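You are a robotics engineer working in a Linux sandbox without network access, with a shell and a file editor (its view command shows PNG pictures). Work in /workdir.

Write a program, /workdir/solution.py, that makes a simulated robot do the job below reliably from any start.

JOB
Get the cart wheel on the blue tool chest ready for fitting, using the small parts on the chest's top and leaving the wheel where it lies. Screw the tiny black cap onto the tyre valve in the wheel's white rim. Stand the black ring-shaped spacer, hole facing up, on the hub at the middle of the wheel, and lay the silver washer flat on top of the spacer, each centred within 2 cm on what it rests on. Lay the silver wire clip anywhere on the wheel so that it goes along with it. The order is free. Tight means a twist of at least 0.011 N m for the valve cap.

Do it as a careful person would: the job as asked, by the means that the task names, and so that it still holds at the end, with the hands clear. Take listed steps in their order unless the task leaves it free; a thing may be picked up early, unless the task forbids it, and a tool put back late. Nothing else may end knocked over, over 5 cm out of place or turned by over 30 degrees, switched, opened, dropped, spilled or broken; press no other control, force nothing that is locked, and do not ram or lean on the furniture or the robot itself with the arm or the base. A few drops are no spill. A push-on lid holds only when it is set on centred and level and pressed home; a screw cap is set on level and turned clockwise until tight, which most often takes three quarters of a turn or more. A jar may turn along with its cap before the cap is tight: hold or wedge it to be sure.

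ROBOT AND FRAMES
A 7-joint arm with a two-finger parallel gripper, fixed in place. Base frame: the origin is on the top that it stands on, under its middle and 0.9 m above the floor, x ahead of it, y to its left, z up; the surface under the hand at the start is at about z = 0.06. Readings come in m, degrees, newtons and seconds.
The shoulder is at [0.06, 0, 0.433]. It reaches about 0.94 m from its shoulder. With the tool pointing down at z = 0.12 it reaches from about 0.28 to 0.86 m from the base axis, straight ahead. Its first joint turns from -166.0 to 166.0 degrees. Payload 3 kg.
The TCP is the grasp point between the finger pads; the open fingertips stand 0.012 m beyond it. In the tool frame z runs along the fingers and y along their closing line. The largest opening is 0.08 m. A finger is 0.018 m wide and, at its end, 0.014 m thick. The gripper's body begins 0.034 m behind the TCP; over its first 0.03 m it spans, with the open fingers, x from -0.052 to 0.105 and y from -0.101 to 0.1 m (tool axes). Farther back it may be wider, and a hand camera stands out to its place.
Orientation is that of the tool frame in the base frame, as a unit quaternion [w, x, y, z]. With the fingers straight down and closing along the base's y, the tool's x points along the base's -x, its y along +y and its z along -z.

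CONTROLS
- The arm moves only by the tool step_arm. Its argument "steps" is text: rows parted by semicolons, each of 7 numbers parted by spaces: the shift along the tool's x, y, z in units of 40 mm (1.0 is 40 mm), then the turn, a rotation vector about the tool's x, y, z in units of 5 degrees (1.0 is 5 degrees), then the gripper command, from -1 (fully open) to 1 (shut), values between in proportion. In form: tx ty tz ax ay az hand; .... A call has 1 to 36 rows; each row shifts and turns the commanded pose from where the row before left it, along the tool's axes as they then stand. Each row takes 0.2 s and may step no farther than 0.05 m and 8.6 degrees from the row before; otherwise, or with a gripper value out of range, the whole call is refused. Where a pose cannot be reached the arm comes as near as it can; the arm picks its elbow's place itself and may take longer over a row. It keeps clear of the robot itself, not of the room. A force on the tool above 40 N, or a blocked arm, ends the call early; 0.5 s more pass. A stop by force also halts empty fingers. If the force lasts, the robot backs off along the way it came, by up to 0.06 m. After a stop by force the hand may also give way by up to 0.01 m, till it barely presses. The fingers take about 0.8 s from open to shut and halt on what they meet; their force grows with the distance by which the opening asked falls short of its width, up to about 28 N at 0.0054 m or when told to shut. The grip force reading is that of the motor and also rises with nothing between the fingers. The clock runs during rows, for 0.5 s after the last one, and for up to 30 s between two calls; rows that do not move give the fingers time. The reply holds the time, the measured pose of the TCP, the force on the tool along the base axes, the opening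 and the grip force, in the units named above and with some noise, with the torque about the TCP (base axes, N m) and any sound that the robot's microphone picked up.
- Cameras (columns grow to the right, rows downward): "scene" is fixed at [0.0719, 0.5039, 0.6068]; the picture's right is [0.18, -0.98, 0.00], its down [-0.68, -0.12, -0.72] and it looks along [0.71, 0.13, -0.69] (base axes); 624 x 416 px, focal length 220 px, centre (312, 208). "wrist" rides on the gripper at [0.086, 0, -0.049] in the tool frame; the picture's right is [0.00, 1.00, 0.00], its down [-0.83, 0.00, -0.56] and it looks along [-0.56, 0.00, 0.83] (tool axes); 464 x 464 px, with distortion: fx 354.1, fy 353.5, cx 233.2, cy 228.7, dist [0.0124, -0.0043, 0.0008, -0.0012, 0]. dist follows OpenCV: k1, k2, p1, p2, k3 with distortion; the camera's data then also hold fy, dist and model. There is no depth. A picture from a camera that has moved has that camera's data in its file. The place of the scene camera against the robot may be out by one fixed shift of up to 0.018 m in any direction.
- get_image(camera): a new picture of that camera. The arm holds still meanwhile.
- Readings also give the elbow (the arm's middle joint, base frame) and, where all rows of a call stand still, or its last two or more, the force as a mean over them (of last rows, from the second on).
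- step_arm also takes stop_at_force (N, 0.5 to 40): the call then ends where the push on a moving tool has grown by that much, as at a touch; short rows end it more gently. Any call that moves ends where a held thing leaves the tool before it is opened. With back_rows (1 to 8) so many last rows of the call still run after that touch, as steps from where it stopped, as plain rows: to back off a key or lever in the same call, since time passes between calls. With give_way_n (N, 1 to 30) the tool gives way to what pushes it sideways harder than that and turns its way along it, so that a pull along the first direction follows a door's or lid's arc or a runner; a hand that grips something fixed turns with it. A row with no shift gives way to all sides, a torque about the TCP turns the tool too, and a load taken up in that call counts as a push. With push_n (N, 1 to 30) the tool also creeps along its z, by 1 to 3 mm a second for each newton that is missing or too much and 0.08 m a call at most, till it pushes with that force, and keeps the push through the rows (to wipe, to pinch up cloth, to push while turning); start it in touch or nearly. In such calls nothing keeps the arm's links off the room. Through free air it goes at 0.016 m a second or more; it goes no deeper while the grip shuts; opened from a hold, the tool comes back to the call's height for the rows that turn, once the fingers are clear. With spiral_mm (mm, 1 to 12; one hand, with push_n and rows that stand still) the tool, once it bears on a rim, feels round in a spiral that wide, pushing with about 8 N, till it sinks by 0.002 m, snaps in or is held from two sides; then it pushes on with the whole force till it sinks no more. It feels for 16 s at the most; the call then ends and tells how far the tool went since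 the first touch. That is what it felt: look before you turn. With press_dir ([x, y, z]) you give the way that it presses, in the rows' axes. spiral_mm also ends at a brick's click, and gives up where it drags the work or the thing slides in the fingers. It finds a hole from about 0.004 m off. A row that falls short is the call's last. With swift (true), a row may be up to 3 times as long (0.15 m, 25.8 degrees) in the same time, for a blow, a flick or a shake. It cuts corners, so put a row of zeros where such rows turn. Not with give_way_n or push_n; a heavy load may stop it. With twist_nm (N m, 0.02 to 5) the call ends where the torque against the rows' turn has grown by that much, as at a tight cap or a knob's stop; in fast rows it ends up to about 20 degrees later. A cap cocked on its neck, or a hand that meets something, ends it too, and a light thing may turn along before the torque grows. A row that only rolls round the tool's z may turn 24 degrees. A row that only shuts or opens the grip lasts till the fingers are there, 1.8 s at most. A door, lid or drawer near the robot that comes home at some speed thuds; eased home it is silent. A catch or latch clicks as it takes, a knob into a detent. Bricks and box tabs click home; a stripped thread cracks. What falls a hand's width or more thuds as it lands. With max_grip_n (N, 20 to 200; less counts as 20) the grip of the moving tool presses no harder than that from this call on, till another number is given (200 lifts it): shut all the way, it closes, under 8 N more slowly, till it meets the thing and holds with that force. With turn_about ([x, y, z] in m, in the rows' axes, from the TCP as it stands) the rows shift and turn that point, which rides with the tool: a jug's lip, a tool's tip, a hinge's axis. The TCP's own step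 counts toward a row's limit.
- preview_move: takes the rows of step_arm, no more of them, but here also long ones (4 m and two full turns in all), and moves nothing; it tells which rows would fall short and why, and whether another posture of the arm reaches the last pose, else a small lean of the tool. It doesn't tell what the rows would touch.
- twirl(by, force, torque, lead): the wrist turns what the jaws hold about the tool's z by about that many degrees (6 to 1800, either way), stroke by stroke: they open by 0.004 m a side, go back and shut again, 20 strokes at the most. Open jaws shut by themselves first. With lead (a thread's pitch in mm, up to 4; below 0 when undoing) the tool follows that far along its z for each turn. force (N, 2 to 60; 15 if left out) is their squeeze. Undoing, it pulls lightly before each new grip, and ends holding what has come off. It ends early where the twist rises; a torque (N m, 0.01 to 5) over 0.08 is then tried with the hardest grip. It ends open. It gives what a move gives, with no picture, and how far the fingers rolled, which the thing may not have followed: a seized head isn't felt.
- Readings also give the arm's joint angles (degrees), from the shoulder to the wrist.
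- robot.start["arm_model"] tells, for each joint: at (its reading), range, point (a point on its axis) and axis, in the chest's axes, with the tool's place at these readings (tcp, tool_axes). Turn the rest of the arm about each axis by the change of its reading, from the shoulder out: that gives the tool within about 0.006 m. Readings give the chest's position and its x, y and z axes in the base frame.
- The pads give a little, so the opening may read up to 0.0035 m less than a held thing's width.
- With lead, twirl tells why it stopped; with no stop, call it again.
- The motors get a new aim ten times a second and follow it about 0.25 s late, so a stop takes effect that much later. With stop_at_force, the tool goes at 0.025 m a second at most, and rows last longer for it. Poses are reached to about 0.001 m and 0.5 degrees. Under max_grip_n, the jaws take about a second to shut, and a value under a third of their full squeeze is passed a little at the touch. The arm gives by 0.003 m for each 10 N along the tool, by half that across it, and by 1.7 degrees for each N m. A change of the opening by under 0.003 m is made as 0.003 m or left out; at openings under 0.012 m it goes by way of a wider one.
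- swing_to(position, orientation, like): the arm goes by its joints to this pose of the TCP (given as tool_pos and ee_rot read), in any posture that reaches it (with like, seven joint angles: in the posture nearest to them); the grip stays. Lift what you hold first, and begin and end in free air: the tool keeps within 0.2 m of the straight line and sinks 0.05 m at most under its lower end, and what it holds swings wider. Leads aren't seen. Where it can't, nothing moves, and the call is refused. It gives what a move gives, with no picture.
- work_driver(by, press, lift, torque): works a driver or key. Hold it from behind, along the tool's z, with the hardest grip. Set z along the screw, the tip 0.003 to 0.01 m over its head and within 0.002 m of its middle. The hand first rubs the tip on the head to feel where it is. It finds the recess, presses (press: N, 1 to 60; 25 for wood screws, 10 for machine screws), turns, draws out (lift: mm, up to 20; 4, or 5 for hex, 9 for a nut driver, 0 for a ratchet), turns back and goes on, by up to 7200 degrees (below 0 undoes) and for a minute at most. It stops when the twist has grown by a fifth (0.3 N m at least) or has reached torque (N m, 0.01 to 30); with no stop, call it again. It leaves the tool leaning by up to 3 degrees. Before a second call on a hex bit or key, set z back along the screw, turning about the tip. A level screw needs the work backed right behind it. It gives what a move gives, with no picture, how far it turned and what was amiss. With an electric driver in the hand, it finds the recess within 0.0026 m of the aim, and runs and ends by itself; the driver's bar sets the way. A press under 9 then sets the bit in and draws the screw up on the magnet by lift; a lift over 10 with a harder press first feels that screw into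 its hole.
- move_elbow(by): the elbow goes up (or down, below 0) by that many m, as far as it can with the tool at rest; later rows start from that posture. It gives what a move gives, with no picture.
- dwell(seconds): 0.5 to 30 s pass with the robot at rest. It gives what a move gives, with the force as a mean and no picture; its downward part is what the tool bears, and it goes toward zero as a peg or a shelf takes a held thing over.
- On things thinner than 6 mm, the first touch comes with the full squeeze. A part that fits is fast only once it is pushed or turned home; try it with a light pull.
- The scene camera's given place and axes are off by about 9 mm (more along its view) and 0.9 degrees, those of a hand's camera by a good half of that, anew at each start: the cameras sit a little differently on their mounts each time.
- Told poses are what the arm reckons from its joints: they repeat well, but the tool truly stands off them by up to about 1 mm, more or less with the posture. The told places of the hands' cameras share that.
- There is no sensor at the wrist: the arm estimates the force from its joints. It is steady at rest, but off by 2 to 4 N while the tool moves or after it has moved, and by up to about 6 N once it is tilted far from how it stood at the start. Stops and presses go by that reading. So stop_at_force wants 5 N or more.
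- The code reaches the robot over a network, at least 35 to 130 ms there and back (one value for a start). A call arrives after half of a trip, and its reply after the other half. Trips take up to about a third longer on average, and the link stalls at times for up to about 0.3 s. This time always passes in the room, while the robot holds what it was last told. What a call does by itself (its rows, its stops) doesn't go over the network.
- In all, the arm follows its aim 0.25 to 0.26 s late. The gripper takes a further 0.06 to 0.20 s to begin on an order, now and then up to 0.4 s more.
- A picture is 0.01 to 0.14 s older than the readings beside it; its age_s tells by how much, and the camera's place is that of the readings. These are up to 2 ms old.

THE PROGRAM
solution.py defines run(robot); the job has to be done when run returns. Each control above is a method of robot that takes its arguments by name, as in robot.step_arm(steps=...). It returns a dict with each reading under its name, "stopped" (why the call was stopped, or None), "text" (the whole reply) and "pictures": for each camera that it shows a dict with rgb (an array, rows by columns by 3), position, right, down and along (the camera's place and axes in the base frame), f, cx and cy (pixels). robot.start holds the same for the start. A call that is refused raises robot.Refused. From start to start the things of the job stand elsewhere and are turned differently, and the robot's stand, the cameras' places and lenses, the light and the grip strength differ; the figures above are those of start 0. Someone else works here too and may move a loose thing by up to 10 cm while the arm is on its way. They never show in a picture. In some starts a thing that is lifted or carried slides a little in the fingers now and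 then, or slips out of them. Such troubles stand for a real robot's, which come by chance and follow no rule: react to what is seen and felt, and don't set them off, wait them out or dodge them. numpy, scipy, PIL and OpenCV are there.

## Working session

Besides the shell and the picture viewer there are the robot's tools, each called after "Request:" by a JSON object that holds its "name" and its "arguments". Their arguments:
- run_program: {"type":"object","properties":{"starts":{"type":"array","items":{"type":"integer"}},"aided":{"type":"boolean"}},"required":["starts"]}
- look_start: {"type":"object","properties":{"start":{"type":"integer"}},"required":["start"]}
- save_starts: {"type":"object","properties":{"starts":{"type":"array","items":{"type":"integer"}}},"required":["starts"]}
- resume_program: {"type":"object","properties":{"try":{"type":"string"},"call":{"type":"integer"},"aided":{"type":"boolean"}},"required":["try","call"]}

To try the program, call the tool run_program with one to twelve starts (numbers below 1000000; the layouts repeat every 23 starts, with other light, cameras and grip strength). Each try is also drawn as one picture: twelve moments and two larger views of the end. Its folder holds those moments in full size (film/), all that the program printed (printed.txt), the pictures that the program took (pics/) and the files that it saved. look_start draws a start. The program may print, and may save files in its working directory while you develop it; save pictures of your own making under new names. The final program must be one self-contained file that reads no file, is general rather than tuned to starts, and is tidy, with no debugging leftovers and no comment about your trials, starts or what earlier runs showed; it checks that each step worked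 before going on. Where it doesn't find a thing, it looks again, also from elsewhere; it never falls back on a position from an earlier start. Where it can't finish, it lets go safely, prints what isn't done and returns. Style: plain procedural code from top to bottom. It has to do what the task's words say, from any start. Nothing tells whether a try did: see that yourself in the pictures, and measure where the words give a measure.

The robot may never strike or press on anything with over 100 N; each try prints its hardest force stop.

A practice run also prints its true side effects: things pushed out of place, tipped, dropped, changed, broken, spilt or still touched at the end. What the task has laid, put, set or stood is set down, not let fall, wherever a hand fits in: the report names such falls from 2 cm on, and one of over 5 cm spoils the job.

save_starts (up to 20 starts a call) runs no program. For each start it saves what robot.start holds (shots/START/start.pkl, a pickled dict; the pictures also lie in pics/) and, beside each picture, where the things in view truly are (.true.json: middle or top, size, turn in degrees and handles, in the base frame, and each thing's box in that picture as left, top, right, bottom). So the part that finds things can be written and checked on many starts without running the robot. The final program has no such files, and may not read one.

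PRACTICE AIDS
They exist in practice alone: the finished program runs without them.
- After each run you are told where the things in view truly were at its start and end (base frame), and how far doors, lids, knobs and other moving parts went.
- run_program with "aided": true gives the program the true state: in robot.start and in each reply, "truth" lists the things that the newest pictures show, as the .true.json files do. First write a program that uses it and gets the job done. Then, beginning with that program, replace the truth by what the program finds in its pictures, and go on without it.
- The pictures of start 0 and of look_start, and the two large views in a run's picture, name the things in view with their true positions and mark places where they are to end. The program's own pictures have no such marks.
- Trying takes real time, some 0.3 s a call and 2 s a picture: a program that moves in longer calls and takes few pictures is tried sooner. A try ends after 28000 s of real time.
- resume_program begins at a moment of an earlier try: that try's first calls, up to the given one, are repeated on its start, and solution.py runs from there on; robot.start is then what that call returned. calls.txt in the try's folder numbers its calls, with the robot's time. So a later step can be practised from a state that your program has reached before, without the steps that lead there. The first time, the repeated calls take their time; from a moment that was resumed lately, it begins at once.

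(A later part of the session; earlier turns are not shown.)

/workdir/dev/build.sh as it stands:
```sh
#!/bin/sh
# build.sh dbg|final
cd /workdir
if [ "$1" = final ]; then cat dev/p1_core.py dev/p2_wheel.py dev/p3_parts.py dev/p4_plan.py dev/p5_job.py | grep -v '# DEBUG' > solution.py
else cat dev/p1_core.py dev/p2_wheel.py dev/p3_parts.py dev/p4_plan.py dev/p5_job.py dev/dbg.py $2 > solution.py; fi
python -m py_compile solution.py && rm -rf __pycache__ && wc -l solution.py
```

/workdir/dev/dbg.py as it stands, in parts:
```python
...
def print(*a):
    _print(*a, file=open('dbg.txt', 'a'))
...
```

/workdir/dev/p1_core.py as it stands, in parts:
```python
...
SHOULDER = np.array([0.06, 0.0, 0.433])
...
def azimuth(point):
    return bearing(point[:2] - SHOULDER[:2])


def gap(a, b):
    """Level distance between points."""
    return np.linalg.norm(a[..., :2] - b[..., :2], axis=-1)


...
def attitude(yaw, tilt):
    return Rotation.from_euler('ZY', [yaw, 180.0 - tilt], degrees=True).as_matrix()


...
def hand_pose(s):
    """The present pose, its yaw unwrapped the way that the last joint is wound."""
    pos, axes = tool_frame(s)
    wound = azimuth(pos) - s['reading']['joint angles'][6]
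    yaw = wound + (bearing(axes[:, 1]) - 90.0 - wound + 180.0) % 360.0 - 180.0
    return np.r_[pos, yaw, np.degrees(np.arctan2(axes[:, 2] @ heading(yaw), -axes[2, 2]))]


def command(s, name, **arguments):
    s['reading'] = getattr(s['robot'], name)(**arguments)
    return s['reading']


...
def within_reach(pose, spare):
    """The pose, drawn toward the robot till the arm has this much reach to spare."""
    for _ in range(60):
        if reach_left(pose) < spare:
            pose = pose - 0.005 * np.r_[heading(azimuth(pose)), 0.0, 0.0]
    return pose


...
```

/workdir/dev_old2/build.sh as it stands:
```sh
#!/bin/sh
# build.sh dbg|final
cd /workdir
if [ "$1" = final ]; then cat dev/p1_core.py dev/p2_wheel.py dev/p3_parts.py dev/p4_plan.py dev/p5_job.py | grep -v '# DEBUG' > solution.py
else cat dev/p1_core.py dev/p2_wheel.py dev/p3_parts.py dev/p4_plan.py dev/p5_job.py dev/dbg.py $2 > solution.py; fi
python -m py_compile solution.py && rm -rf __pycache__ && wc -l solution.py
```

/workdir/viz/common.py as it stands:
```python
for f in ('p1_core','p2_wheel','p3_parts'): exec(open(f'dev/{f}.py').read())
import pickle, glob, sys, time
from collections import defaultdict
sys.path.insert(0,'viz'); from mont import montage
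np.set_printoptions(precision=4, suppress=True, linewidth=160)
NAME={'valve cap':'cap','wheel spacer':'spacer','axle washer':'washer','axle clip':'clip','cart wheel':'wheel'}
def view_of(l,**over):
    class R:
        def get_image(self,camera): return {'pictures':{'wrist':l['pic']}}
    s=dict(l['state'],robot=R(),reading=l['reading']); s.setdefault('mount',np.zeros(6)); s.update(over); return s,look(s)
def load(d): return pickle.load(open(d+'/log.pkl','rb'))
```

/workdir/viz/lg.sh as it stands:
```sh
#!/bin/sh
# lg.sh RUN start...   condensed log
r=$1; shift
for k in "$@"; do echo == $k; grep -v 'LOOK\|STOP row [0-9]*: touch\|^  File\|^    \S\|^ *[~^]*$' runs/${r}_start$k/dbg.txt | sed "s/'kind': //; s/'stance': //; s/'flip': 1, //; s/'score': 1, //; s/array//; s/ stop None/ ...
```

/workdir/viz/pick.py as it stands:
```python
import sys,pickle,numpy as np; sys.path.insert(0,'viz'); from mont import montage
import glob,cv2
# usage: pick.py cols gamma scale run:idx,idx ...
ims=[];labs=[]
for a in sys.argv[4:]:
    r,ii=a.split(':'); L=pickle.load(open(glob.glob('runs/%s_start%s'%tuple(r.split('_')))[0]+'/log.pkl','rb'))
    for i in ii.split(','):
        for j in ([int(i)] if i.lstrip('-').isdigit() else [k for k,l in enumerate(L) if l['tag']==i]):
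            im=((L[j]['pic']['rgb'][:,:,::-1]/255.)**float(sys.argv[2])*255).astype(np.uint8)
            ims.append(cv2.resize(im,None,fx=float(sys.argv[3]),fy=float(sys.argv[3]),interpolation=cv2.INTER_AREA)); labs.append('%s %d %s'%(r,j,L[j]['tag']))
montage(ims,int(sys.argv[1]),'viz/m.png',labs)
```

```bash
cd /workdir; viz/lg.sh 020 35 37 43 45 | grep -v 'gripped\|^ *[0-9.]* touch'
```

```text
== 35
DROP cap 0.19
located {'cap', 'upright', 'angle': 225.0, 'pos': ([0.474 , 0.601 , 0.0607])}
located {'cap', 'inverted', 'angle': 216.0, 'pos': ([0.389 , 0.503 , 0.0607])}
  79.5 GAVE UP Failed('no grasp') | pos [0.4242 0.5001 0.1744] ang [ -3. -30.] w 0.0600
DROP cap 0.12
located {'cap', 'inverted', 'angle': 216.0, 'pos': ([0.389 , 0.503 , 0.0607])}
 122.1 FAILED TypeError("'NoneType' object is not subscriptable") | pos [0.4475 0.559  0.2264] ang [235. -25.] w 0.0600
DROP cap 0.12
located {'cap', 'inverted', 'angle': 216.0, 'pos': ([0.389 , 0.503 , 0.0607])}
 155.4 FAILED TypeError("'NoneType' object is not subscriptable") | pos [0.448  0.5588 0.2273] ang [235. -25.] w 0.0600
located {'cap', 'inverted', 'angle': 216.0, 'pos': ([0.389 , 0.503 , 0.0607])}
 200.8 GAVE UP Failed('no grasp') | pos [0.4249 0.5016 0.1746] ang [ -3. -30.] w 0.0600
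DROP spacer 0.19
located {'spacer', 'upright', 'angle': -78.0, 'pos': ([0.639 , 0.596 , 0.0607])}
located {'spacer', 'upright', 'angle': 106.0, 'pos': ([0.479 , 0.535 , 0.0607])}
DROP spacer 0.055
located {'spacer', 'upright', 'angle': 106.0, 'pos': ([0.479 , 0.535 , 0.0607])}
located {'spacer', 'lying', 'angle': -38.0, 'pos': ([0.409 , 0.36  , 0.1077])}
grasp [  0.4043   0.3637   0.1217 142.       0.    ] 0 [0.006 0.    0.002] 0.024
located {'spacer', 'lying', 'angle': -38.0, 'pos': ([0.501 , 0.637 , 0.0607])}
grasp [  0.5043   0.6344   0.0801 142.      30.    ] -78 [0.     0.     0.0085] 0.024
 392.9 GAVE UP Failed('lost') | pos [0.2242 0.3296 0.2266] ang [243. -25.] w 0.0604
DROP washer 0.1
 398.4 FAILED Failed('a move was out of reach, approached as far as the arm can') | pos [0.5283 0.4561 0.2366] ang [228. -25.] w 0.0604
Traceback (most recent call last):
<run_path>.Failed: a move was out of reach, approached as far as the arm can
During handling of the above exception, another exception occurred:
Traceback (most recent call last):
<run_path>.Failed: the hand is stuck
== 37
DROP cap 0.19
located {'cap', 'upright', 'angle': 135.0, 'pos': ([ 0.601 , -0.474 ,  0.0598])}
located {'cap', 'lying', 'angle': 8.0, 'pos': ([ 0.513 , -0.318 ,  0.0598])}
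grasp [  0.5188  -0.3172   0.0761   8.     -42.    ] 70 [-0.0034  0.      0.0125] 0.0095
located {'cap', 'inverted', 'angle': 162.0, 'pos': ([ 0.573 , -0.444 ,  0.0598])}
grasp [  0.5691  -0.4392   0.0766 -50.8761  30.    ] -78 [0.     0.     0.0125] 0.0095
located {'cap', 'lying', 'angle': 219.0, 'pos': ([ 0.559 , -0.484 ,  0.0598])}
grasp [ 0.5552 -0.4871  0.0761 39.     30.    ] -78 [0.0015 0.     0.0125] 0.0095
located {'cap', 'upright', 'angle': 158.0, 'pos': ([ 0.558 , -0.481 ,  0.0598])}
DROP cap 0.035
located {'cap', 'upright', 'angle': 158.0, 'pos': ([ 0.558 , -0.481 ,  0.0598])}
located {'cap', 'lying', 'angle': 122.0, 'pos': ([ 0.266 , -0.379 ,  0.1068])}
grasp [  0.2628  -0.3739   0.1208 122.       0.    ] 0 [0.006  0.     0.0093] 0.0095
located {'cap', 'lying', 'angle': 122.0, 'pos': ([ 0.556 , -0.462 ,  0.0598])}
grasp [  0.5533  -0.4577   0.0759 -58.      24.    ] -72 [0.     0.     0.0125] 0.0095
located {'cap', 'inverted', 'angle': 62.0, 'pos': ([ 0.554 , -0.486 ,  0.0598])}
grasp [   0.5508   -0.4931    0.0758 -114.5323  -48.    ] 76 [-0.0023  0.      0.0125] 0.0095
located {'cap', 'lying', 'angle': 245.0, 'pos': ([ 0.556 , -0.48  ,  0.0598])}
grasp [   0.5532   -0.486     0.0758 -115.      -48.    ] 76 [-0.004   0.      0.0125] 0.0095
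  353.4 step_arm STOP row 5: the held thing left the tool {}
 353.4 FAILED Failed('a move was stopped in row 5: the held thing left the tool') | pos [ 0.5545 -0.4841  0.0883] ang [-115.  -26.] w 0.0000 stop row 
located {'cap', 'lying', 'angle': 244.0, 'pos': ([ 0.566 , -0.475 ,  0.0598])}
grasp [   0.5631   -0.481     0.0758 -116.      -48.    ] 76 [-0.004   0.      0.0125] 0.0095
located {'cap', 'upright', 'angle': 4.0, 'pos': ([ 0.556 , -0.482 ,  0.0598])}
DROP spacer 0.19
located {'spacer', 'upright', 'angle': 76.0, 'pos': ([ 0.616 , -0.527 ,  0.0598])}
located {'spacer', 'upright', 'angle': -6.0, 'pos': ([ 0.443 , -0.515 ,  0.0598])}
DROP spacer 0.12
located {'spacer', 'upright', 'angle': -6.0, 'pos': ([ 0.443 , -0.515 ,  0.0598])}
 508.3 GAVE UP Failed('a move was out of reach, approached as far as the arm can') | pos [ 0.2304 -0.3263  0.2251] ang [120. -25.] w 0.0601
Traceback (most recent call last):
<run_path>.Failed: a move was out of reach, approached as far as the arm can
During handling of the above exception, another exception occurred:
Traceback (most recent call last):
<run_path>.Failed: the hand is stuck
== 43
DROP cap 0.19
located {'cap', 'upright', 'angle': 135.0, 'pos': ([ 0.53  , -0.474 ,  0.0609])}
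located {'cap', 'lying', 'angle': -23.0, 'pos': ([ 0.528 , -0.614 ,  0.0609])}
grasp [  0.5335  -0.6163   0.0749 -23.       0.    ] 0 [0.006  0.     0.0093] 0.0095
located {'cap', 'lying', 'angle': -24.0, 'pos': ([ 0.544 , -0.522 ,  0.0609])}
grasp [  0.5475  -0.5236   0.0776 156.      18.    ] -66 [0.     0.     0.0125] 0.0095
  126.5 step_arm STOP row 1: the held thing left the tool {}
 126.5 FAILED Failed('the fingers missed it') | pos [ 0.5498 -0.525   0.0812] ang [156.  17.] w 0.0000 stop row 1: the held thing left the tool
located {'cap', 'lying', 'angle': -24.0, 'pos': ([ 0.544 , -0.522 ,  0.0609])}
grasp [  0.5475  -0.5236   0.0776 156.      18.    ] -66 [0.     0.     0.0125] 0.0095
  160.8 step_arm STOP row 1: the held thing left the tool {}
 160.8 FAILED Failed('the fingers missed it') | pos [ 0.5495 -0.5245  0.0814] ang [156.  18.] w 0.0000 stop row 1: the held thing left the tool
located {'cap', 'lying', 'angle': -24.0, 'pos': ([ 0.543 , -0.522 ,  0.0609])}
grasp [  0.5465  -0.5236   0.0776 156.      18.    ] -66 [0.     0.     0.0125] 0.0095
 194.8 FAILED Failed('the fingers missed it') | pos [ 0.5486 -0.5249  0.0813] ang [156.  18.] w 0.0005
located {'cap', 'lying', 'angle': -26.0, 'pos': ([ 0.543 , -0.521 ,  0.0609])}
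grasp [  0.5465  -0.5227   0.0776 154.      18.    ] -66 [0.     0.     0.0125] 0.0095
located {'cap', 'inverted', 'angle': 215.0, 'pos': ([ 0.546 , -0.54  ,  0.0609])}
grasp [  0.5513  -0.5343   0.077   46.9872 -48.    ] 76 [-0.0023  0.      0.0125] 0.0095
located {'cap', 'lying', 'angle': 406.0, 'pos': ([ 0.522 , -0.523 ,  0.0609])}
grasp [  0.5266  -0.5182   0.077   46.     -48.    ] 76 [-0.004   0.      0.0125] 0.0095
DROP cap 0.035
located {'cap', 'upright', 'angle': 226.0, 'pos': ([ 0.523 , -0.524 ,  0.0609])}
located {'cap', 'lying', 'angle': -42.0, 'pos': ([ 0.22  , -0.446 ,  0.1079])}
grasp [ 0.22   -0.446   0.1219 48.      0.    ] 0 [0.     0.     0.0093] 0.012
located {'cap', 'lying', 'angle': -42.0, 'pos': ([ 0.504 , -0.522 ,  0.0609])}
grasp [  0.5078  -0.5254   0.0771 138.      24.    ] -72 [0.     0.     0.0125] 0.0095
located {'cap', 'inverted', 'angle': -42.0, 'pos': ([ 0.504 , -0.521 ,  0.0609])}
grasp [  0.5115  -0.5189   0.077   15.4379 -48.    ] 76 [-0.0023  0.      0.0125] 0.0095
located {'cap', 'lying', 'angle': 16.0, 'pos': ([ 0.523 , -0.523 ,  0.0609])}
grasp [  0.5286  -0.5214   0.0772  16.     -42.    ] 70 [-0.0034  0.      0.0125] 0.0095
located {'cap', 'lying', 'angle': 16.0, 'pos': ([ 0.532 , -0.52  ,  0.0609])}
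grasp [  0.537   -0.5186   0.0773  16.     -36.    ] 66 [-0.0026  0.      0.0125] 0.0095
located {'cap', 'upright', 'angle': 75.0, 'pos': ([ 0.522 , -0.523 ,  0.0609])}
DROP spacer 0.19
located {'spacer', 'upright', 'angle': 247.0, 'pos': ([ 0.513 , -0.597 ,  0.0609])}
located {'spacer', 'lying', 'angle': 69.0, 'pos': ([ 0.494 , -0.639 ,  0.0609])}
grasp [  0.4963  -0.6331   0.0786  69.     -48.    ] 76 [-0.      0.      0.0085] 0.024
located {'spacer', 'upright', 'angle': -29.0, 'pos': ([ 0.502 , -0.624 ,  0.0609])}
DROP spacer 0.055
located {'spacer', 'upright', 'angle': -29.0, 'pos': ([ 0.502 , -0.624 ,  0.0609])}
located {'spacer', 'lying', 'angle': -67.0, 'pos': ([ 0.191 , -0.463 ,  0.1079])}
 659.8 GAVE UP Failed('a move was out of reach, approached as far as the arm can') | pos [ 0.1912 -0.4622  0.2424] ang [106. -11.] w 0.0595
Traceback (most recent call last):
<run_path>.Failed: a move was out of reach, approached as far as the arm can
During handling of the above exception, another exception occurred:
Traceback (most recent call last):
<run_path>.Failed: the hand is stuck
== 45
DROP cap 0.19
located {'cap', 'upright', 'angle': 225.0, 'pos': ([0.509 , 0.566 , 0.0605])}
located {'cap', 'lying', 'angle': 76.0, 'pos': ([0.405 , 0.513 , 0.0605])}
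grasp [  0.4064   0.5187   0.0768  76.     -42.    ] 70 [-0.0034  0.      0.0125] 0.0095
located {'cap', 'upright', 'angle': 75.0, 'pos': ([0.554 , 0.599 , 0.0605])}
DROP cap 0.055
located {'cap', 'upright', 'angle': 75.0, 'pos': ([0.554 , 0.599 , 0.0605])}
located {'cap', 'upright', 'angle': 66.0, 'pos': ([0.427 , 0.343 , 0.1075])}
grasp [ 0.4273  0.337   0.122  93.064   0.    ] 0 [-0.006   0.      0.0085] 0.0095
located {'cap', 'upright', 'angle': 65.0, 'pos': ([0.457 , 0.079 , 0.0605])}
DROP spacer 0.19
located {'spacer', 'upright', 'angle': 22.0, 'pos': ([0.697 , 0.569 , 0.0605])}
 214.4 FAILED Failed('the fingers missed it') | pos [0.6953 0.5683 0.0782] ang [222. -30.] w 0.0000
DROP spacer 0.19
located {'spacer', 'upright', 'angle': 22.0, 'pos': ([0.651 , 0.601 , 0.0605])}
located {'spacer', 'upright', 'angle': -36.0, 'pos': ([0.522 , 0.491 , 0.0605])}
DROP spacer 0.12
located {'spacer', 'upright', 'angle': -36.0, 'pos': ([0.522 , 0.491 , 0.0605])}
located {'spacer', 'upright', 'angle': 233.0, 'pos': ([0.365, 0.353, 0.145])}
grasp [  0.365    0.353    0.1595 229.1722   0.    ] 0 [0.     0.     0.0035] 0.024
located {'spacer', 'upright', 'angle': 233.0, 'pos': ([0.536 , 0.539 , 0.0605])}
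DROP washer 0.08
located {'washer', 'upright', 'angle': 178.0, 'pos': ([0.684 , 0.51  , 0.0605])}
located {'washer', 'upright', 'angle': 184.0, 'pos': ([0.539, 0.304, 0.117])}
grasp [  0.5302   0.3052   0.1311 172.4015  12.    ] 0 [0.0114 0.     0.011 ] 0.03
located {'washer', 'upright', 'angle': 192.0, 'pos': ([0.698 , 0.318 , 0.0605])}
DROP clip 0.09
located {'clip', 'upright', 'angle': 225.0, 'pos': ([0.707 , 0.405 , 0.0605])}
located {'clip', 'upright', 'angle': 220.0, 'pos': ([0.487 , 0.241 , 0.1317])}
 465.1 GAVE UP Failed('no grasp') | pos [0.5172 0.2228 0.2455] ang [-31. -30.] w 0.0595
```

```bash
cd /workdir
cat > viz/jj.py <<'EOF'
exec(open('viz/common.py').read())
for a in sys.argv[1:]:
    r,ii=a.split(':'); L=load(glob.glob('runs/%s_start%s'%tuple(r.split('_')))[0]); lo,hi,st=map(int,ii.split(','))
    print(r,len(L))
    for j in range(len(L))[lo:hi or None:st]:
        l=L[j]; s=dict(l['state'],reading=l['reading']); p=hand_pose(s)
        print(j,l['tag'],'t%.0f'%l['reading']['time_s'],'gap %.2f z %.2f turn %.0f tilt %.0f'%(gap(p,SHOULDER),p[2],p[3]-azimuth(p),p[4]),'az %.0f'%azimuth(p),np.round(l['reading']['joint angles']))
EOF
python viz/jj.py 020_33:0,0,1 020_28:44,62,1 020_25:20,0,10 020_37:-8,0,1 020_43:-6,0,1; python viz/pick.py 4 0.7 0.6 020_28:52,53,54,55,56,57,60,70
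```

```text
020_33 20
0 find_wheel t2 gap 0.51 z 0.42 turn 0 tilt 5 az 36 [ 35.  -8.   1. 131.  -0.  52.  -0.]
1 find_wheel t6 gap 0.46 z 0.32 turn 0 tilt -25 az -10 [ 10.   9. -20. 123.   3.  74.  -2.]
2 measure_wheel t8 gap 0.52 z 0.26 turn 0 tilt -34 az -10 [  8.  28. -21. 105.   8.  83.  -7.]
3 measure_wheel t11 gap 0.46 z 0.24 turn -62 tilt -0 az -8 [ 20.   6. -28. 145.   6.  30.  58.]
4 measure_wheel t14 gap 0.46 z 0.23 turn 0 tilt -0 az -10 [ 13.   6. -23. 146.   6.  29.  -4.]
5 measure_wheel t18 gap 0.47 z 0.24 turn 93 tilt -0 az -13 [  3.   7. -15. 143.   3.  30. -95.]
6 measure_wheel t22 gap 0.49 z 0.23 turn 180 tilt -0 az -10 [  -6.   10.   -4.  140.    1.   30. -181.]
7 measure_wheel t24 gap 0.48 z 0.30 turn 180 tilt -15 az -10 [  -6.   -3.   -4.  150.   -1.   18. -179.]
8 survey t27 gap 0.68 z 0.26 turn 180 tilt -25 az -17 [ -10.   28.   -6.  117.   10.   10. -187.]
9 survey t29 gap 0.79 z 0.26 turn 180 tilt -25 az -14 [  -9.   45.   -6.   86.    8.   24. -185.]
10 survey t31 gap 0.76 z 0.26 turn 180 tilt -25 az -0 [   2.   40.   -3.   95.    4.   20. -182.]
11 survey t33 gap 0.64 z 0.26 turn 180 tilt -25 az -0 [   3.   24.   -3.  124.    6.    7. -185.]
12 seek t38 gap 0.63 z 0.23 turn 180 tilt -25 az 4 [   5.   27.   -1.  125.    4.    3. -184.]
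13 seek t53 gap 0.60 z 0.23 turn 180 tilt -25 az 2 [   1.   23.    0.  132.   -2.   -0. -178.]
14 cap lying t55 gap 0.61 z 0.18 turn 180 tilt -5 az 3 [   2.   31.    1.  117.   -1.   27. -179.]
15 cap lying t59 gap 0.60 z 0.18 turn 92 tilt -5 az 1 [ 22.  32. -20. 117.  10.  33. -96.]
16 cap lying t63 gap 0.58 z 0.18 turn -0 tilt -5 az 3 [ 35.  35. -33. 115.  28.  43. -18.]
17 cap lying t67 gap 0.61 z 0.17 turn -57 tilt -30 az -0 [ 20.  48. -32.  92.  47.  76.  25.]
18 seek t78 gap 0.58 z 0.23 turn 180 tilt -25 az 3 [  -9.   21.    6.  134.  -38.   -1. -149.]
19 seek t82 gap 0.58 z 0.23 turn 180 tilt -25 az 3 [ -12.   22.    8.  134.  -38.   -0. -149.]
020_28 133
44 seek t309 gap 0.75 z 0.23 turn 180 tilt -25 az 48 [  22.   47.   29.   94.  -45.   23. -151.]
45 spacer lying t311 gap 0.79 z 0.18 turn 180 tilt -5 az 48 [  29.   65.   32.   62.  -34.   56. -166.]
46 spacer lying t315 gap 0.77 z 0.18 turn 91 tilt -5 az 47 [ 38.  61.  17.  62. -23.  60. -80.]
47 spacer lying t319 gap 0.75 z 0.18 turn -0 tilt -5 az 48 [45. 59.  6. 62. -6. 64.  2.]
48 spacer lying t323 gap 0.72 z 0.18 turn -58 tilt -30 az 46 [36. 66.  7. 52. 17. 82. 47.]
49 seek t355 gap 0.76 z 0.23 turn 180 tilt -25 az 36 [   5.   51.   35.   91.  -52.   26. -148.]
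50 seek t358 gap 0.48 z 0.29 turn 180 tilt -25 az 41 [ -62.    4.   96.  154.  -30.    1. -157.]
51 seek t363 gap 0.87 z 0.23 turn 180 tilt -25 az 32 [  11.   75.   46.   48.  -55.   46. -162.]
52 seek t366 gap 0.87 z 0.23 turn 180 tilt -25 az 50 [  28.   76.   48.   50.  -58.   46. -160.]
53 seek t368 gap 0.75 z 0.23 turn 180 tilt -25 az 29 [ -10.   54.   45.   94.  -65.   31. -142.]
54 seek t371 gap 0.72 z 0.23 turn 180 tilt -25 az 51 [   7.   52.   48.  100.  -71.   31. -137.]
55 seek t374 gap 0.60 z 0.23 turn 180 tilt -25 az 25 [ -22.   32.   41.  126.  -74.   14. -125.]
56 seek t377 gap 0.56 z 0.23 turn 180 tilt -25 az 52 [  -4.   32.   49.  131.  -84.   16. -117.]
57 seek t380 gap 0.45 z 0.23 turn 180 tilt -25 az 18 [ -30.   12.   34.  146. -105.    0.  -91.]
58 seek t383 gap 0.40 z 0.23 turn 180 tilt -25 az 55 [ -18.   10.   58.  151. -115.    2.  -82.]
59 seek t388 gap 0.76 z 0.23 turn 180 tilt -25 az 36 [  -0.   55.   43.   90.  -61.   31. -145.]
60 seek t391 gap 0.48 z 0.29 turn 180 tilt -25 az 41 [ -53.    7.   85.  152.  -49.    4. -142.]
61 seek t395 gap 0.87 z 0.23 turn 180 tilt -25 az 32 [  13.   73.   40.   49.  -49.   44. -163.]
020_25 133
20 cap lying t73 gap 0.57 z 0.18 turn -0 tilt -5 az 64 [ 75.  29. -11. 119.   9.  38.  -6.]
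30 cap inverted t152 gap 0.76 z 0.18 turn -0 tilt -5 az 57 [ 51.  62.  11.  58. -11.  66.   4.]
40 cap inverted t203 gap 0.76 z 0.18 turn -0 tilt -5 az 57 [ 48.  63.  16.  57. -16.  66.   6.]
50 cap inverted t253 gap 0.76 z 0.18 turn -0 tilt -5 az 57 [ 47.  63.  18.  57. -17.  66.   7.]
60 cap upright t322 gap 0.53 z 0.23 turn 92 tilt -5 az 44 [  7.  20.  36. 131. -29.  36. -70.]
70 spacer lying t403 gap 0.70 z 0.18 turn 180 tilt -5 az 56 [  23.   53.   39.   92.  -44.   46. -156.]
80 spacer upright t488 gap 0.77 z 0.18 turn 180 tilt -5 az 52 [  29.   63.   35.   69.  -38.   54. -163.]
90 seek t566 gap 0.68 z 0.23 turn 180 tilt -25 az 30 [   8.   35.   20.  113.  -39.   12. -152.]
100 seek t616 gap 0.68 z 0.23 turn 180 tilt -25 az 31 [   4.   36.   24.  112.  -48.   14. -145.]
110 seek t664 gap 0.68 z 0.23 turn 180 tilt -25 az 31 [   1.   37.   27.  111.  -51.   15. -143.]
120 seek t712 gap 0.84 z 0.23 turn 180 tilt -25 az 44 [  23.   63.   32.   66.  -43.   36. -160.]
130 clip upright t784 gap 0.67 z 0.18 turn 91 tilt -5 az 33 [ 16.  42.  21.  98. -28.  44. -73.]
020_37 79
71 seek t487 gap 0.44 z 0.29 turn 180 tilt -25 az -61 [ -82.   -7.   29.  162.   34.   -0. -206.]
72 seek t491 gap 0.86 z 0.23 turn 180 tilt -25 az -61 [ -72.   67.   19.   53.  -25.   38. -170.]
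73 seek t493 gap 0.83 z 0.23 turn 180 tilt -25 az -42 [ -58.   58.   21.   70.  -31.   31. -164.]
74 seek t496 gap 0.71 z 0.23 turn 180 tilt -25 az -65 [ -81.   38.   15.  106.  -30.   14. -159.]
75 seek t499 gap 0.67 z 0.23 turn 180 tilt -25 az -42 [ -62.   33.   17.  115.  -39.   10. -151.]
76 seek t501 gap 0.56 z 0.23 turn 180 tilt -25 az -70 [ -82.   20.    5.  137.  -40.   -2. -147.]
77 seek t504 gap 0.51 z 0.23 turn 180 tilt -25 az -41 [ -42.   14.   -7.  146.  -44.   -8. -143.]
78 seek t507 gap 0.42 z 0.23 turn 180 tilt -25 az -79 [ -34.   10.  -54.  162.  -42.  -17. -145.]
020_43 93
87 spacer upright t618 gap 0.78 z 0.18 turn 180 tilt -5 az -55 [ -83.   71.   50.   64.  -54.   62. -159.]
88 spacer upright t623 gap 0.77 z 0.18 turn 91 tilt -5 az -56 [-78.  66.  39.  64. -45.  65. -72.]
89 spacer upright t627 gap 0.75 z 0.18 turn -0 tilt -5 az -55 [-73.  62.  30.  64. -30.  66.  12.]
90 spacer upright t630 gap 0.72 z 0.17 turn -58 tilt -30 az -57 [-79.  70.  32.  52.  -7.  81.  55.]
91 seek t639 gap 0.75 z 0.23 turn 180 tilt -25 az -55 [ -96.   56.   48.   93.  -68.   33. -141.]
92 seek t658 gap 0.44 z 0.29 turn 180 tilt -25 az -74 [ -18.    9.  -66.  136. -141.  -19.  -43.]
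```

View /workdir/viz/m.png

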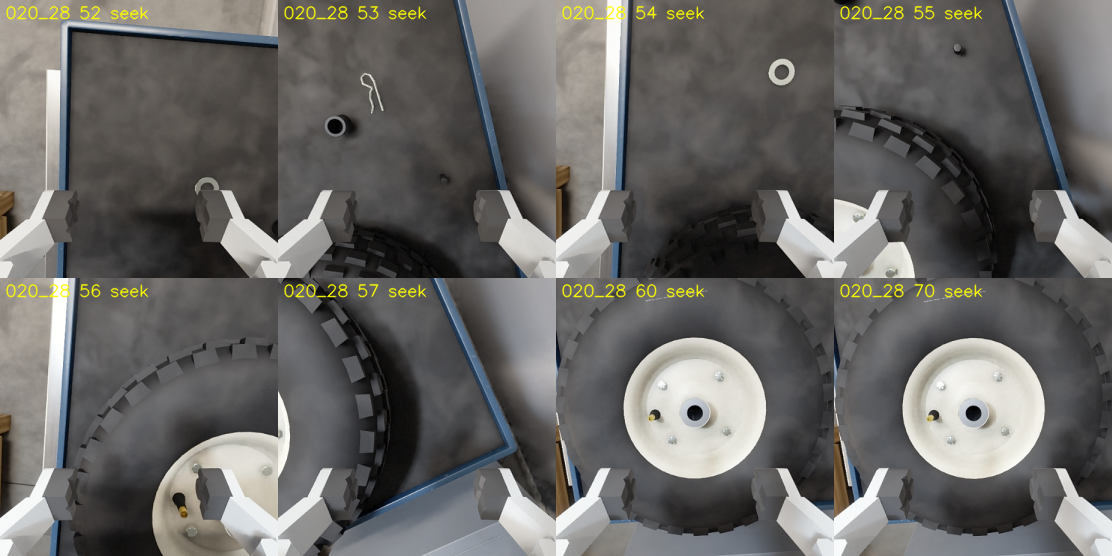

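```bash
cd /workdir; python viz/jj.py 018_28:10,0,1 018_27:66,0,2; python - <<'EOF'
import pickle
L=pickle.load(open('runs/020_start28/log.pkl','rb'))
for j in range(46,56): print(j,[t['name'] for t in L[j]['truth']])
EOF
grep -n . runs/020_start33/calls.txt | tail -14 | cut -c1-120; grep -n . runs/020_start28/calls.txt | sed -n '168,185p' | cut -c1-100
cat > dev/x4.py <<'EOF'


def _run(robot):
    s = {'robot': robot, 'reading': robot.start, 'aim': None, 'opening': 0.06, 'top': 0.06, 'mount': np.zeros(6)}
    def show(tag): print(tag, '%.1f' % s['reading']['time_s'], hand_pose(s), np.round(s['reading']['joint angles']), s['reading']['elbow'], s['reading']['stopped'])
    show('start')
    r = command(s, 'move_elbow', by=0.3); show('elbow'); print(r['text'][:600])
    for k in range(2):
        here = hand_pose(s)
        turn = float(np.clip(here[3] - azimuth(here), -100, 190)) if k == 0 else 0
        pose = within_reach(np.r_[here[:2], 0.3, azimuth(here) + turn, 0.0], 0.05)
        x, y, z, w = Rotation.from_matrix(attitude(*pose[3:])).as_quat()
        r = command(s, 'swing_to', position=list(pose[:3]), orientation=[w, x, y, z], like=[azimuth(pose), 20, 0, 120, 0, 40, -turn])
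        show('swing'); print(r['text'][:900])
EOF
dev/build.sh dbg dev/x4.py
```

```text
018_28 28
10 survey t31 gap 0.77 z 0.26 turn 180 tilt -25 az 48 [  40.   41.    8.   94.  -12.   21. -172.]
11 take t36 gap 0.77 z 0.18 turn 180 tilt -0 az 51 [  45.   61.   10.   61.  -11.   58. -176.]
12 bring_to_wheel t48 gap 0.49 z 0.16 turn 184 tilt 0 az 47 [  35.   23.   11.  137.  -11.   21. -176.]
13 seated t56 gap 0.49 z 0.14 turn 184 tilt -0 az 47 [  36.   25.   10.  137.  -13.   19. -174.]
14 tight t178 gap 0.49 z 0.14 turn -34 tilt -1 az 47 [ 52.  24.  -4. 137.   6.  20.  29.]
15 run t187 gap 0.52 z 0.26 turn 180 tilt -5 az 41 [  20.    9.   20.  138.   -6.   29. -176.]
16 take t190 gap 0.73 z 0.18 turn 180 tilt 0 az 49 [  38.   52.   14.   80.  -14.   50. -173.]
17 bring_to_wheel t202 gap 0.50 z 0.16 turn 188 tilt -0 az 41 [  24.   22.   15.  137.  -15.   22. -177.]
18 run t209 gap 0.52 z 0.26 turn 180 tilt -5 az 41 [  20.    9.   20.  138.   -6.   29. -176.]
19 take t212 gap 0.82 z 0.18 turn 180 tilt -14 az 44 [  35.   64.   14.   60.  -17.   43. -172.]
20 bring_to_wheel t226 gap 0.50 z 0.19 turn 183 tilt -12 az 41 [  24.   18.   13.  143.  -21.    7. -167.]
21 run t233 gap 0.51 z 0.26 turn 180 tilt -5 az 41 [  16.    9.   25.  138.   -8.   29. -174.]
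22 take t236 gap 0.81 z 0.18 turn 192 tilt -10 az 33 [  22.   65.   17.   58.  -17.   50. -186.]
23 bring_to_wheel t251 gap 0.61 z 0.17 turn 73 tilt -10 az 37 [ 52.  36. -15. 110.  -1.  38. -69.]
24 run t261 gap 0.51 z 0.26 turn 180 tilt -5 az 41 [  30.    9.   11.  138.   -3.   28. -178.]
25 run t263 gap 0.57 z 0.29 turn 180 tilt 5 az 41 [  34.   16.    7.  118.   -2.   51. -179.]
26 run t267 gap 0.50 z 0.29 turn 98 tilt 5 az 33 [  33.    4.   -0.  135.    7.   42. -104.]
27 run t271 gap 0.43 z 0.29 turn 0 tilt 5 az 41 [ 33.  -9.   9. 153.   2.  30.  -2.]
018_27 77
66 survey t412 gap 0.56 z 0.25 turn 0 tilt -5 az 2 [-109.  -71.   96.  114.   71.   81.  -41.]
68 failed t414 gap 0.72 z 0.25 turn -0 tilt -5 az 1 [-137.  -77.  103.   72.   71.   87.  -27.]
70 run t432 gap 0.77 z 0.22 turn 93 tilt -5 az -2 [-146.  -77.  111.   63.   64.   76. -114.]
72 bring_to_wheel t452 gap 0.52 z 0.16 turn 42 tilt -0 az 16 [-94. -57. 113. 127.  73.  54. -87.]
74 run t464 gap 0.51 z 0.30 turn 180 tilt 5 az 27 [ -85.  -20.  111.  129.   25.   52. -198.]
76 run t472 gap 0.38 z 0.30 turn -0 tilt 5 az 28 [-41. -53.  75. 157.  65.  59. -45.]
46 ['cart wheel', 'wheel spacer', 'axle washer', 'axle clip', 'top tool chest drawer', 'valve cap']
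47 ['cart wheel', 'wheel spacer', 'axle washer', 'axle clip', 'top tool chest drawer', 'valve cap']
48 ['cart wheel', 'wheel spacer', 'axle washer', 'axle clip', 'top tool chest drawer', 'valve cap']
49 []
50 []
51 []
52 []
53 []
54 []
55 []
44:44 67.0 s step_arm
45:45 67.1 s get_image
46:46 69.6 s step_arm
47:47 77.4 s step_arm
48:48 78.4 s step_arm
49:49 78.5 s get_image
50:50 81.0 s step_arm
51:51 82.3 s step_arm
52:52 82.4 s get_image
53:53 84.9 s step_arm
54:54 88.3 s step_arm
55:55 89.6 s step_arm
56:56 90.4 s step_arm
57:57 91.2 s step_arm
168:168 338.9 s step_arm
169:169 340.2 s step_arm
170:170 341.5 s step_arm
171:171 343.1 s step_arm
172:172 344.4 s step_arm
173:173 352.3 s step_arm
174:174 354.9 s step_arm
175:175 355.1 s get_image
176:176 358.5 s step_arm
177:177 358.6 s get_image
178:178 362.8 s step_arm
179:179 362.9 s get_image
180:180 365.5 s step_arm
181:181 365.7 s get_image
182:182 368.4 s step_arm
183:183 368.5 s get_image
184:184 371.2 s step_arm
185:185 371.4 s get_image
1039 solution.py
```

Request:
{"name": "resume_program", "arguments": {"try": "runs/020_start33", "call": 57, "aided": true}}

```text
start 33: the program ran to its end; ended at 99 s after 3 calls; force stops 0; side effects: valve cap tipped; picture: runs/021_start33/film.png
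truly, at the start (base frame, m): cart wheel middle [0.519, -0.082, 0.103], turned -2.0 degrees; wheel spacer middle [0.839, 0.033, 0.071], turned 166.0 degrees; valve cap middle [0.71, 0.04, 0.066], turned 90.0 degrees
truly, at the end (base frame, m): cart wheel middle [0.519, -0.082, 0.103], turned -2.0 degrees; wheel spacer middle [0.839, 0.033, 0.071], turned 166.0 degrees; axle washer middle [0.808, -0.081, 0.061], turned -24.0 degrees; top tool chest drawer middle [0.6, -0.01, -0.03], slid to 0.0 (shut 0.0, open 0.375)
truly, parts that move: top tool chest drawer slides from 0 (shut) to 375 (open) mm: 0 at the start, 0 to 0 on the way, 0 at the end; second tool chest drawer slides from 0 (shut) to 375 (open) mm: 0 at the start, 0 to 0 on the way, 0 at the end; third tool chest drawer slides from 0 (shut) to 375 (open) mm: 0 at the start, 0 to 0 on the way, 0 at the end; fourth tool chest drawer slides from 0 (shut) to 375 (open) mm: 0 at the start, 0 to 0 on the way, 0 at the end
```

Request:
{"name": "resume_program", "arguments": {"try": "runs/020_start28", "call": 177, "aided": true}}

```text
start 28: the program ran to its end; ended at 368 s after 3 calls; force stops 0; side effects: spacer tipped; picture: runs/022_start28/film.png
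truly, at the start (base frame, m): cart wheel middle [0.436, 0.327, 0.103], turned 140.0 degrees; wheel spacer middle [0.542, 0.548, 0.071], turned -33.0 degrees; axle washer middle [0.651, 0.561, 0.061], turned 41.0 degrees; axle clip middle [0.742, 0.441, 0.061], turned 135.0 degrees; top tool chest drawer middle [0.502, 0.488, -0.03], slid to 0.0 (shut 0.0, open 0.375); valve cap middle [0.544, 0.601, 0.066], turned 135.0 degrees
truly, at the end (base frame, m): 
truly, parts that move: top tool chest drawer slides from 0 (shut) to 375 (open) mm: 0 at the start, 0 to 0 on the way, 0 at the end
```

```bash
cd /workdir; cat runs/021_start33/dbg.txt runs/022_start28/dbg.txt | cut -c1-520
```

```text
start 91.2 [  0.3991  -0.0427   0.2873 172.4876 -25.118 ] [  11.  -25.  -38.  174.  -71.    7. -130.] [-0.004, -0.0638, 0.747] None
elbow 92.1 [  0.3991  -0.0427   0.2873 172.4876 -25.118 ] [  11.  -25.  -38.  174.  -71.    7. -130.] [-0.004, -0.0638, 0.747] None
time_s: 92.1
tool_pos: [0.3991, -0.0427, 0.2873]
ee_rot: [0.014, 0.974, -0.064, 0.217]
ft_force: [-0.8, 1.1, 0.8]
torque: [0.0, -0.02, -0.22]
gripper_width: 0.0402
grip_force: 0.1
joint angles: [11.0, -25.1, -37.8, 173.8, -71.4, 7.2, -130.0]
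elbow: [-0.004, -0.0638, 0.747]
out of reach, approached as far as the arm can: row 1
chest position: [0.0, 0.0002, 0.4331]
chest axes: [[1.0, 0.0, 0.0], [0.0, 1.0, 0.0], [0.0, 0.0, 1.0]]
swing 94.4 [  0.3987  -0.0425   0.2997 172.6612  -0.129 ] [   2.  -24.  -11.  165.   -7.   39. -175.] [0.0071, -0.0181, 0.755] None
time_s: 94.4
tool_pos: [0.3987, -0.0425, 0.2997]
ee_rot: [0.002, 0.998, -0.064, 0.001]
ft_force: [-0.4, 0.5, 0.8]
torque: [-0.19, -0.17, -0.15]
gripper_width: 0.0402
grip_force: 0.0
joint angles: [2.4, -23.9, -10.9, 165.0, -7.3, 38.6, -174.6]
elbow: [0.0071, -0.0181, 0.755]
chest position: [0.0, 0.0002, 0.4331]
chest axes: [[1.0, 0.0, 0.0], [0.0, 1.0, 0.0], [0.0, 0.0, 1.0]]
swing 99.1 [ 0.3984 -0.0428  0.3001 -7.1099  0.1215] [-25. -25.  20. 165.  13.  39. -10.] [0.015, 0.053, 0.7522] None
time_s: 99.1
tool_pos: [0.3984, -0.0428, 0.3001]
ee_rot: [0.001, 0.062, 0.998, -0.001]
ft_force: [0.0, 0.3, 0.5]
torque: [-0.06, 0.13, -0.09]
gripper_width: 0.0402
grip_force: 0.1
joint angles: [-24.9, -24.9, 20.4, 164.8, 13.2, 39.4, -9.5]
elbow: [0.015, 0.053, 0.7522]
chest position: [0.0, 0.0002, 0.4331]
chest axes: [[1.0, 0.0, 0.0], [0.0, 1.0, 0.0], [0.0, 0.0, 1.0]]
start 358.6 [  0.4231   0.3159   0.2868 220.9185 -24.9658] [ -62.    4.   96.  154.  -30.    1. -157.] [0.1369, 0.0301, 0.7489] None
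elbow 359.6 [  0.4231   0.316    0.2868 220.9185 -24.9658] [ -61.    4.   96.  154.  -30.    1. -157.] [0.1369, 0.0301, 0.7489] None
time_s: 359.6
tool_pos: [0.4231, 0.316, 0.2868]
ee_rot: [-0.077, 0.915, 0.341, 0.202]
ft_force: [-0.1, -1.7, -1.0]
torque: [0.2, -0.13, -0.03]
gripper_width: 0.0596
grip_force: 0.0
joint angles: [-61.4, 3.6, 96.4, 154.5, -29.8, 1.2, -157.0]
elbow: [0.1369, 0.0301, 0.7489]
out of reach, approached as far as the arm can: row 1
chest position: [-0.0001, 0.0, 0.433]
chest axes: [[1.0, 0.0, 0.0], [0.0, 1.0, 0.0], [0.0, 0.0, 1.0]]
swing 363.3 [  0.4231   0.3161   0.2995 221.1121   0.1073] [  18.    0.   23.  140.   -0.   40. -180.] [0.1242, 0.0549, 0.7479] None
time_s: 363.3
tool_pos: [0.4231, 0.3161, 0.2995]
ee_rot: [0.0, 0.936, 0.351, -0.001]
ft_force: [1.3, -0.1, -0.8]
torque: [0.02, 0.04, -0.16]
gripper_width: 0.0596
grip_force: 0.1
joint angles: [18.3, 0.4, 22.7, 139.7, -0.3, 40.0, -179.8]
elbow: [0.1242, 0.0549, 0.7479]
chest position: [-0.0001, 0.0, 0.433]
chest axes: [[1.0, 0.0, 0.0], [0.0, 1.0, 0.0], [0.0, 0.0, 1.0]]
swing 368.4 [ 0.4232  0.3158  0.2998 41.2192  0.2145] [ 19.   0.  22. 140.  -0.  40.   0.] [0.1232, 0.0552, 0.7491] None
time_s: 368.4
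tool_pos: [0.4232, 0.3158, 0.2998]
ee_rot: [0.002, -0.352, 0.936, 0.0]
ft_force: [0.8, -0.7, -2.0]
torque: [0.27, 0.0, -0.09]
gripper_width: 0.0596
grip_force: 0.0
joint angles: [19.2, 0.2, 21.9, 140.0, -0.3, 39.6, 0.0]
elbow: [0.1232, 0.0552, 0.7491]
chest position: [-0.0001, 0.0, 0.433]
chest axes: [[1.0, 0.0, 0.0], [0.0, 1.0, 0.0], [0.0, 0.0, 1.0]]
```

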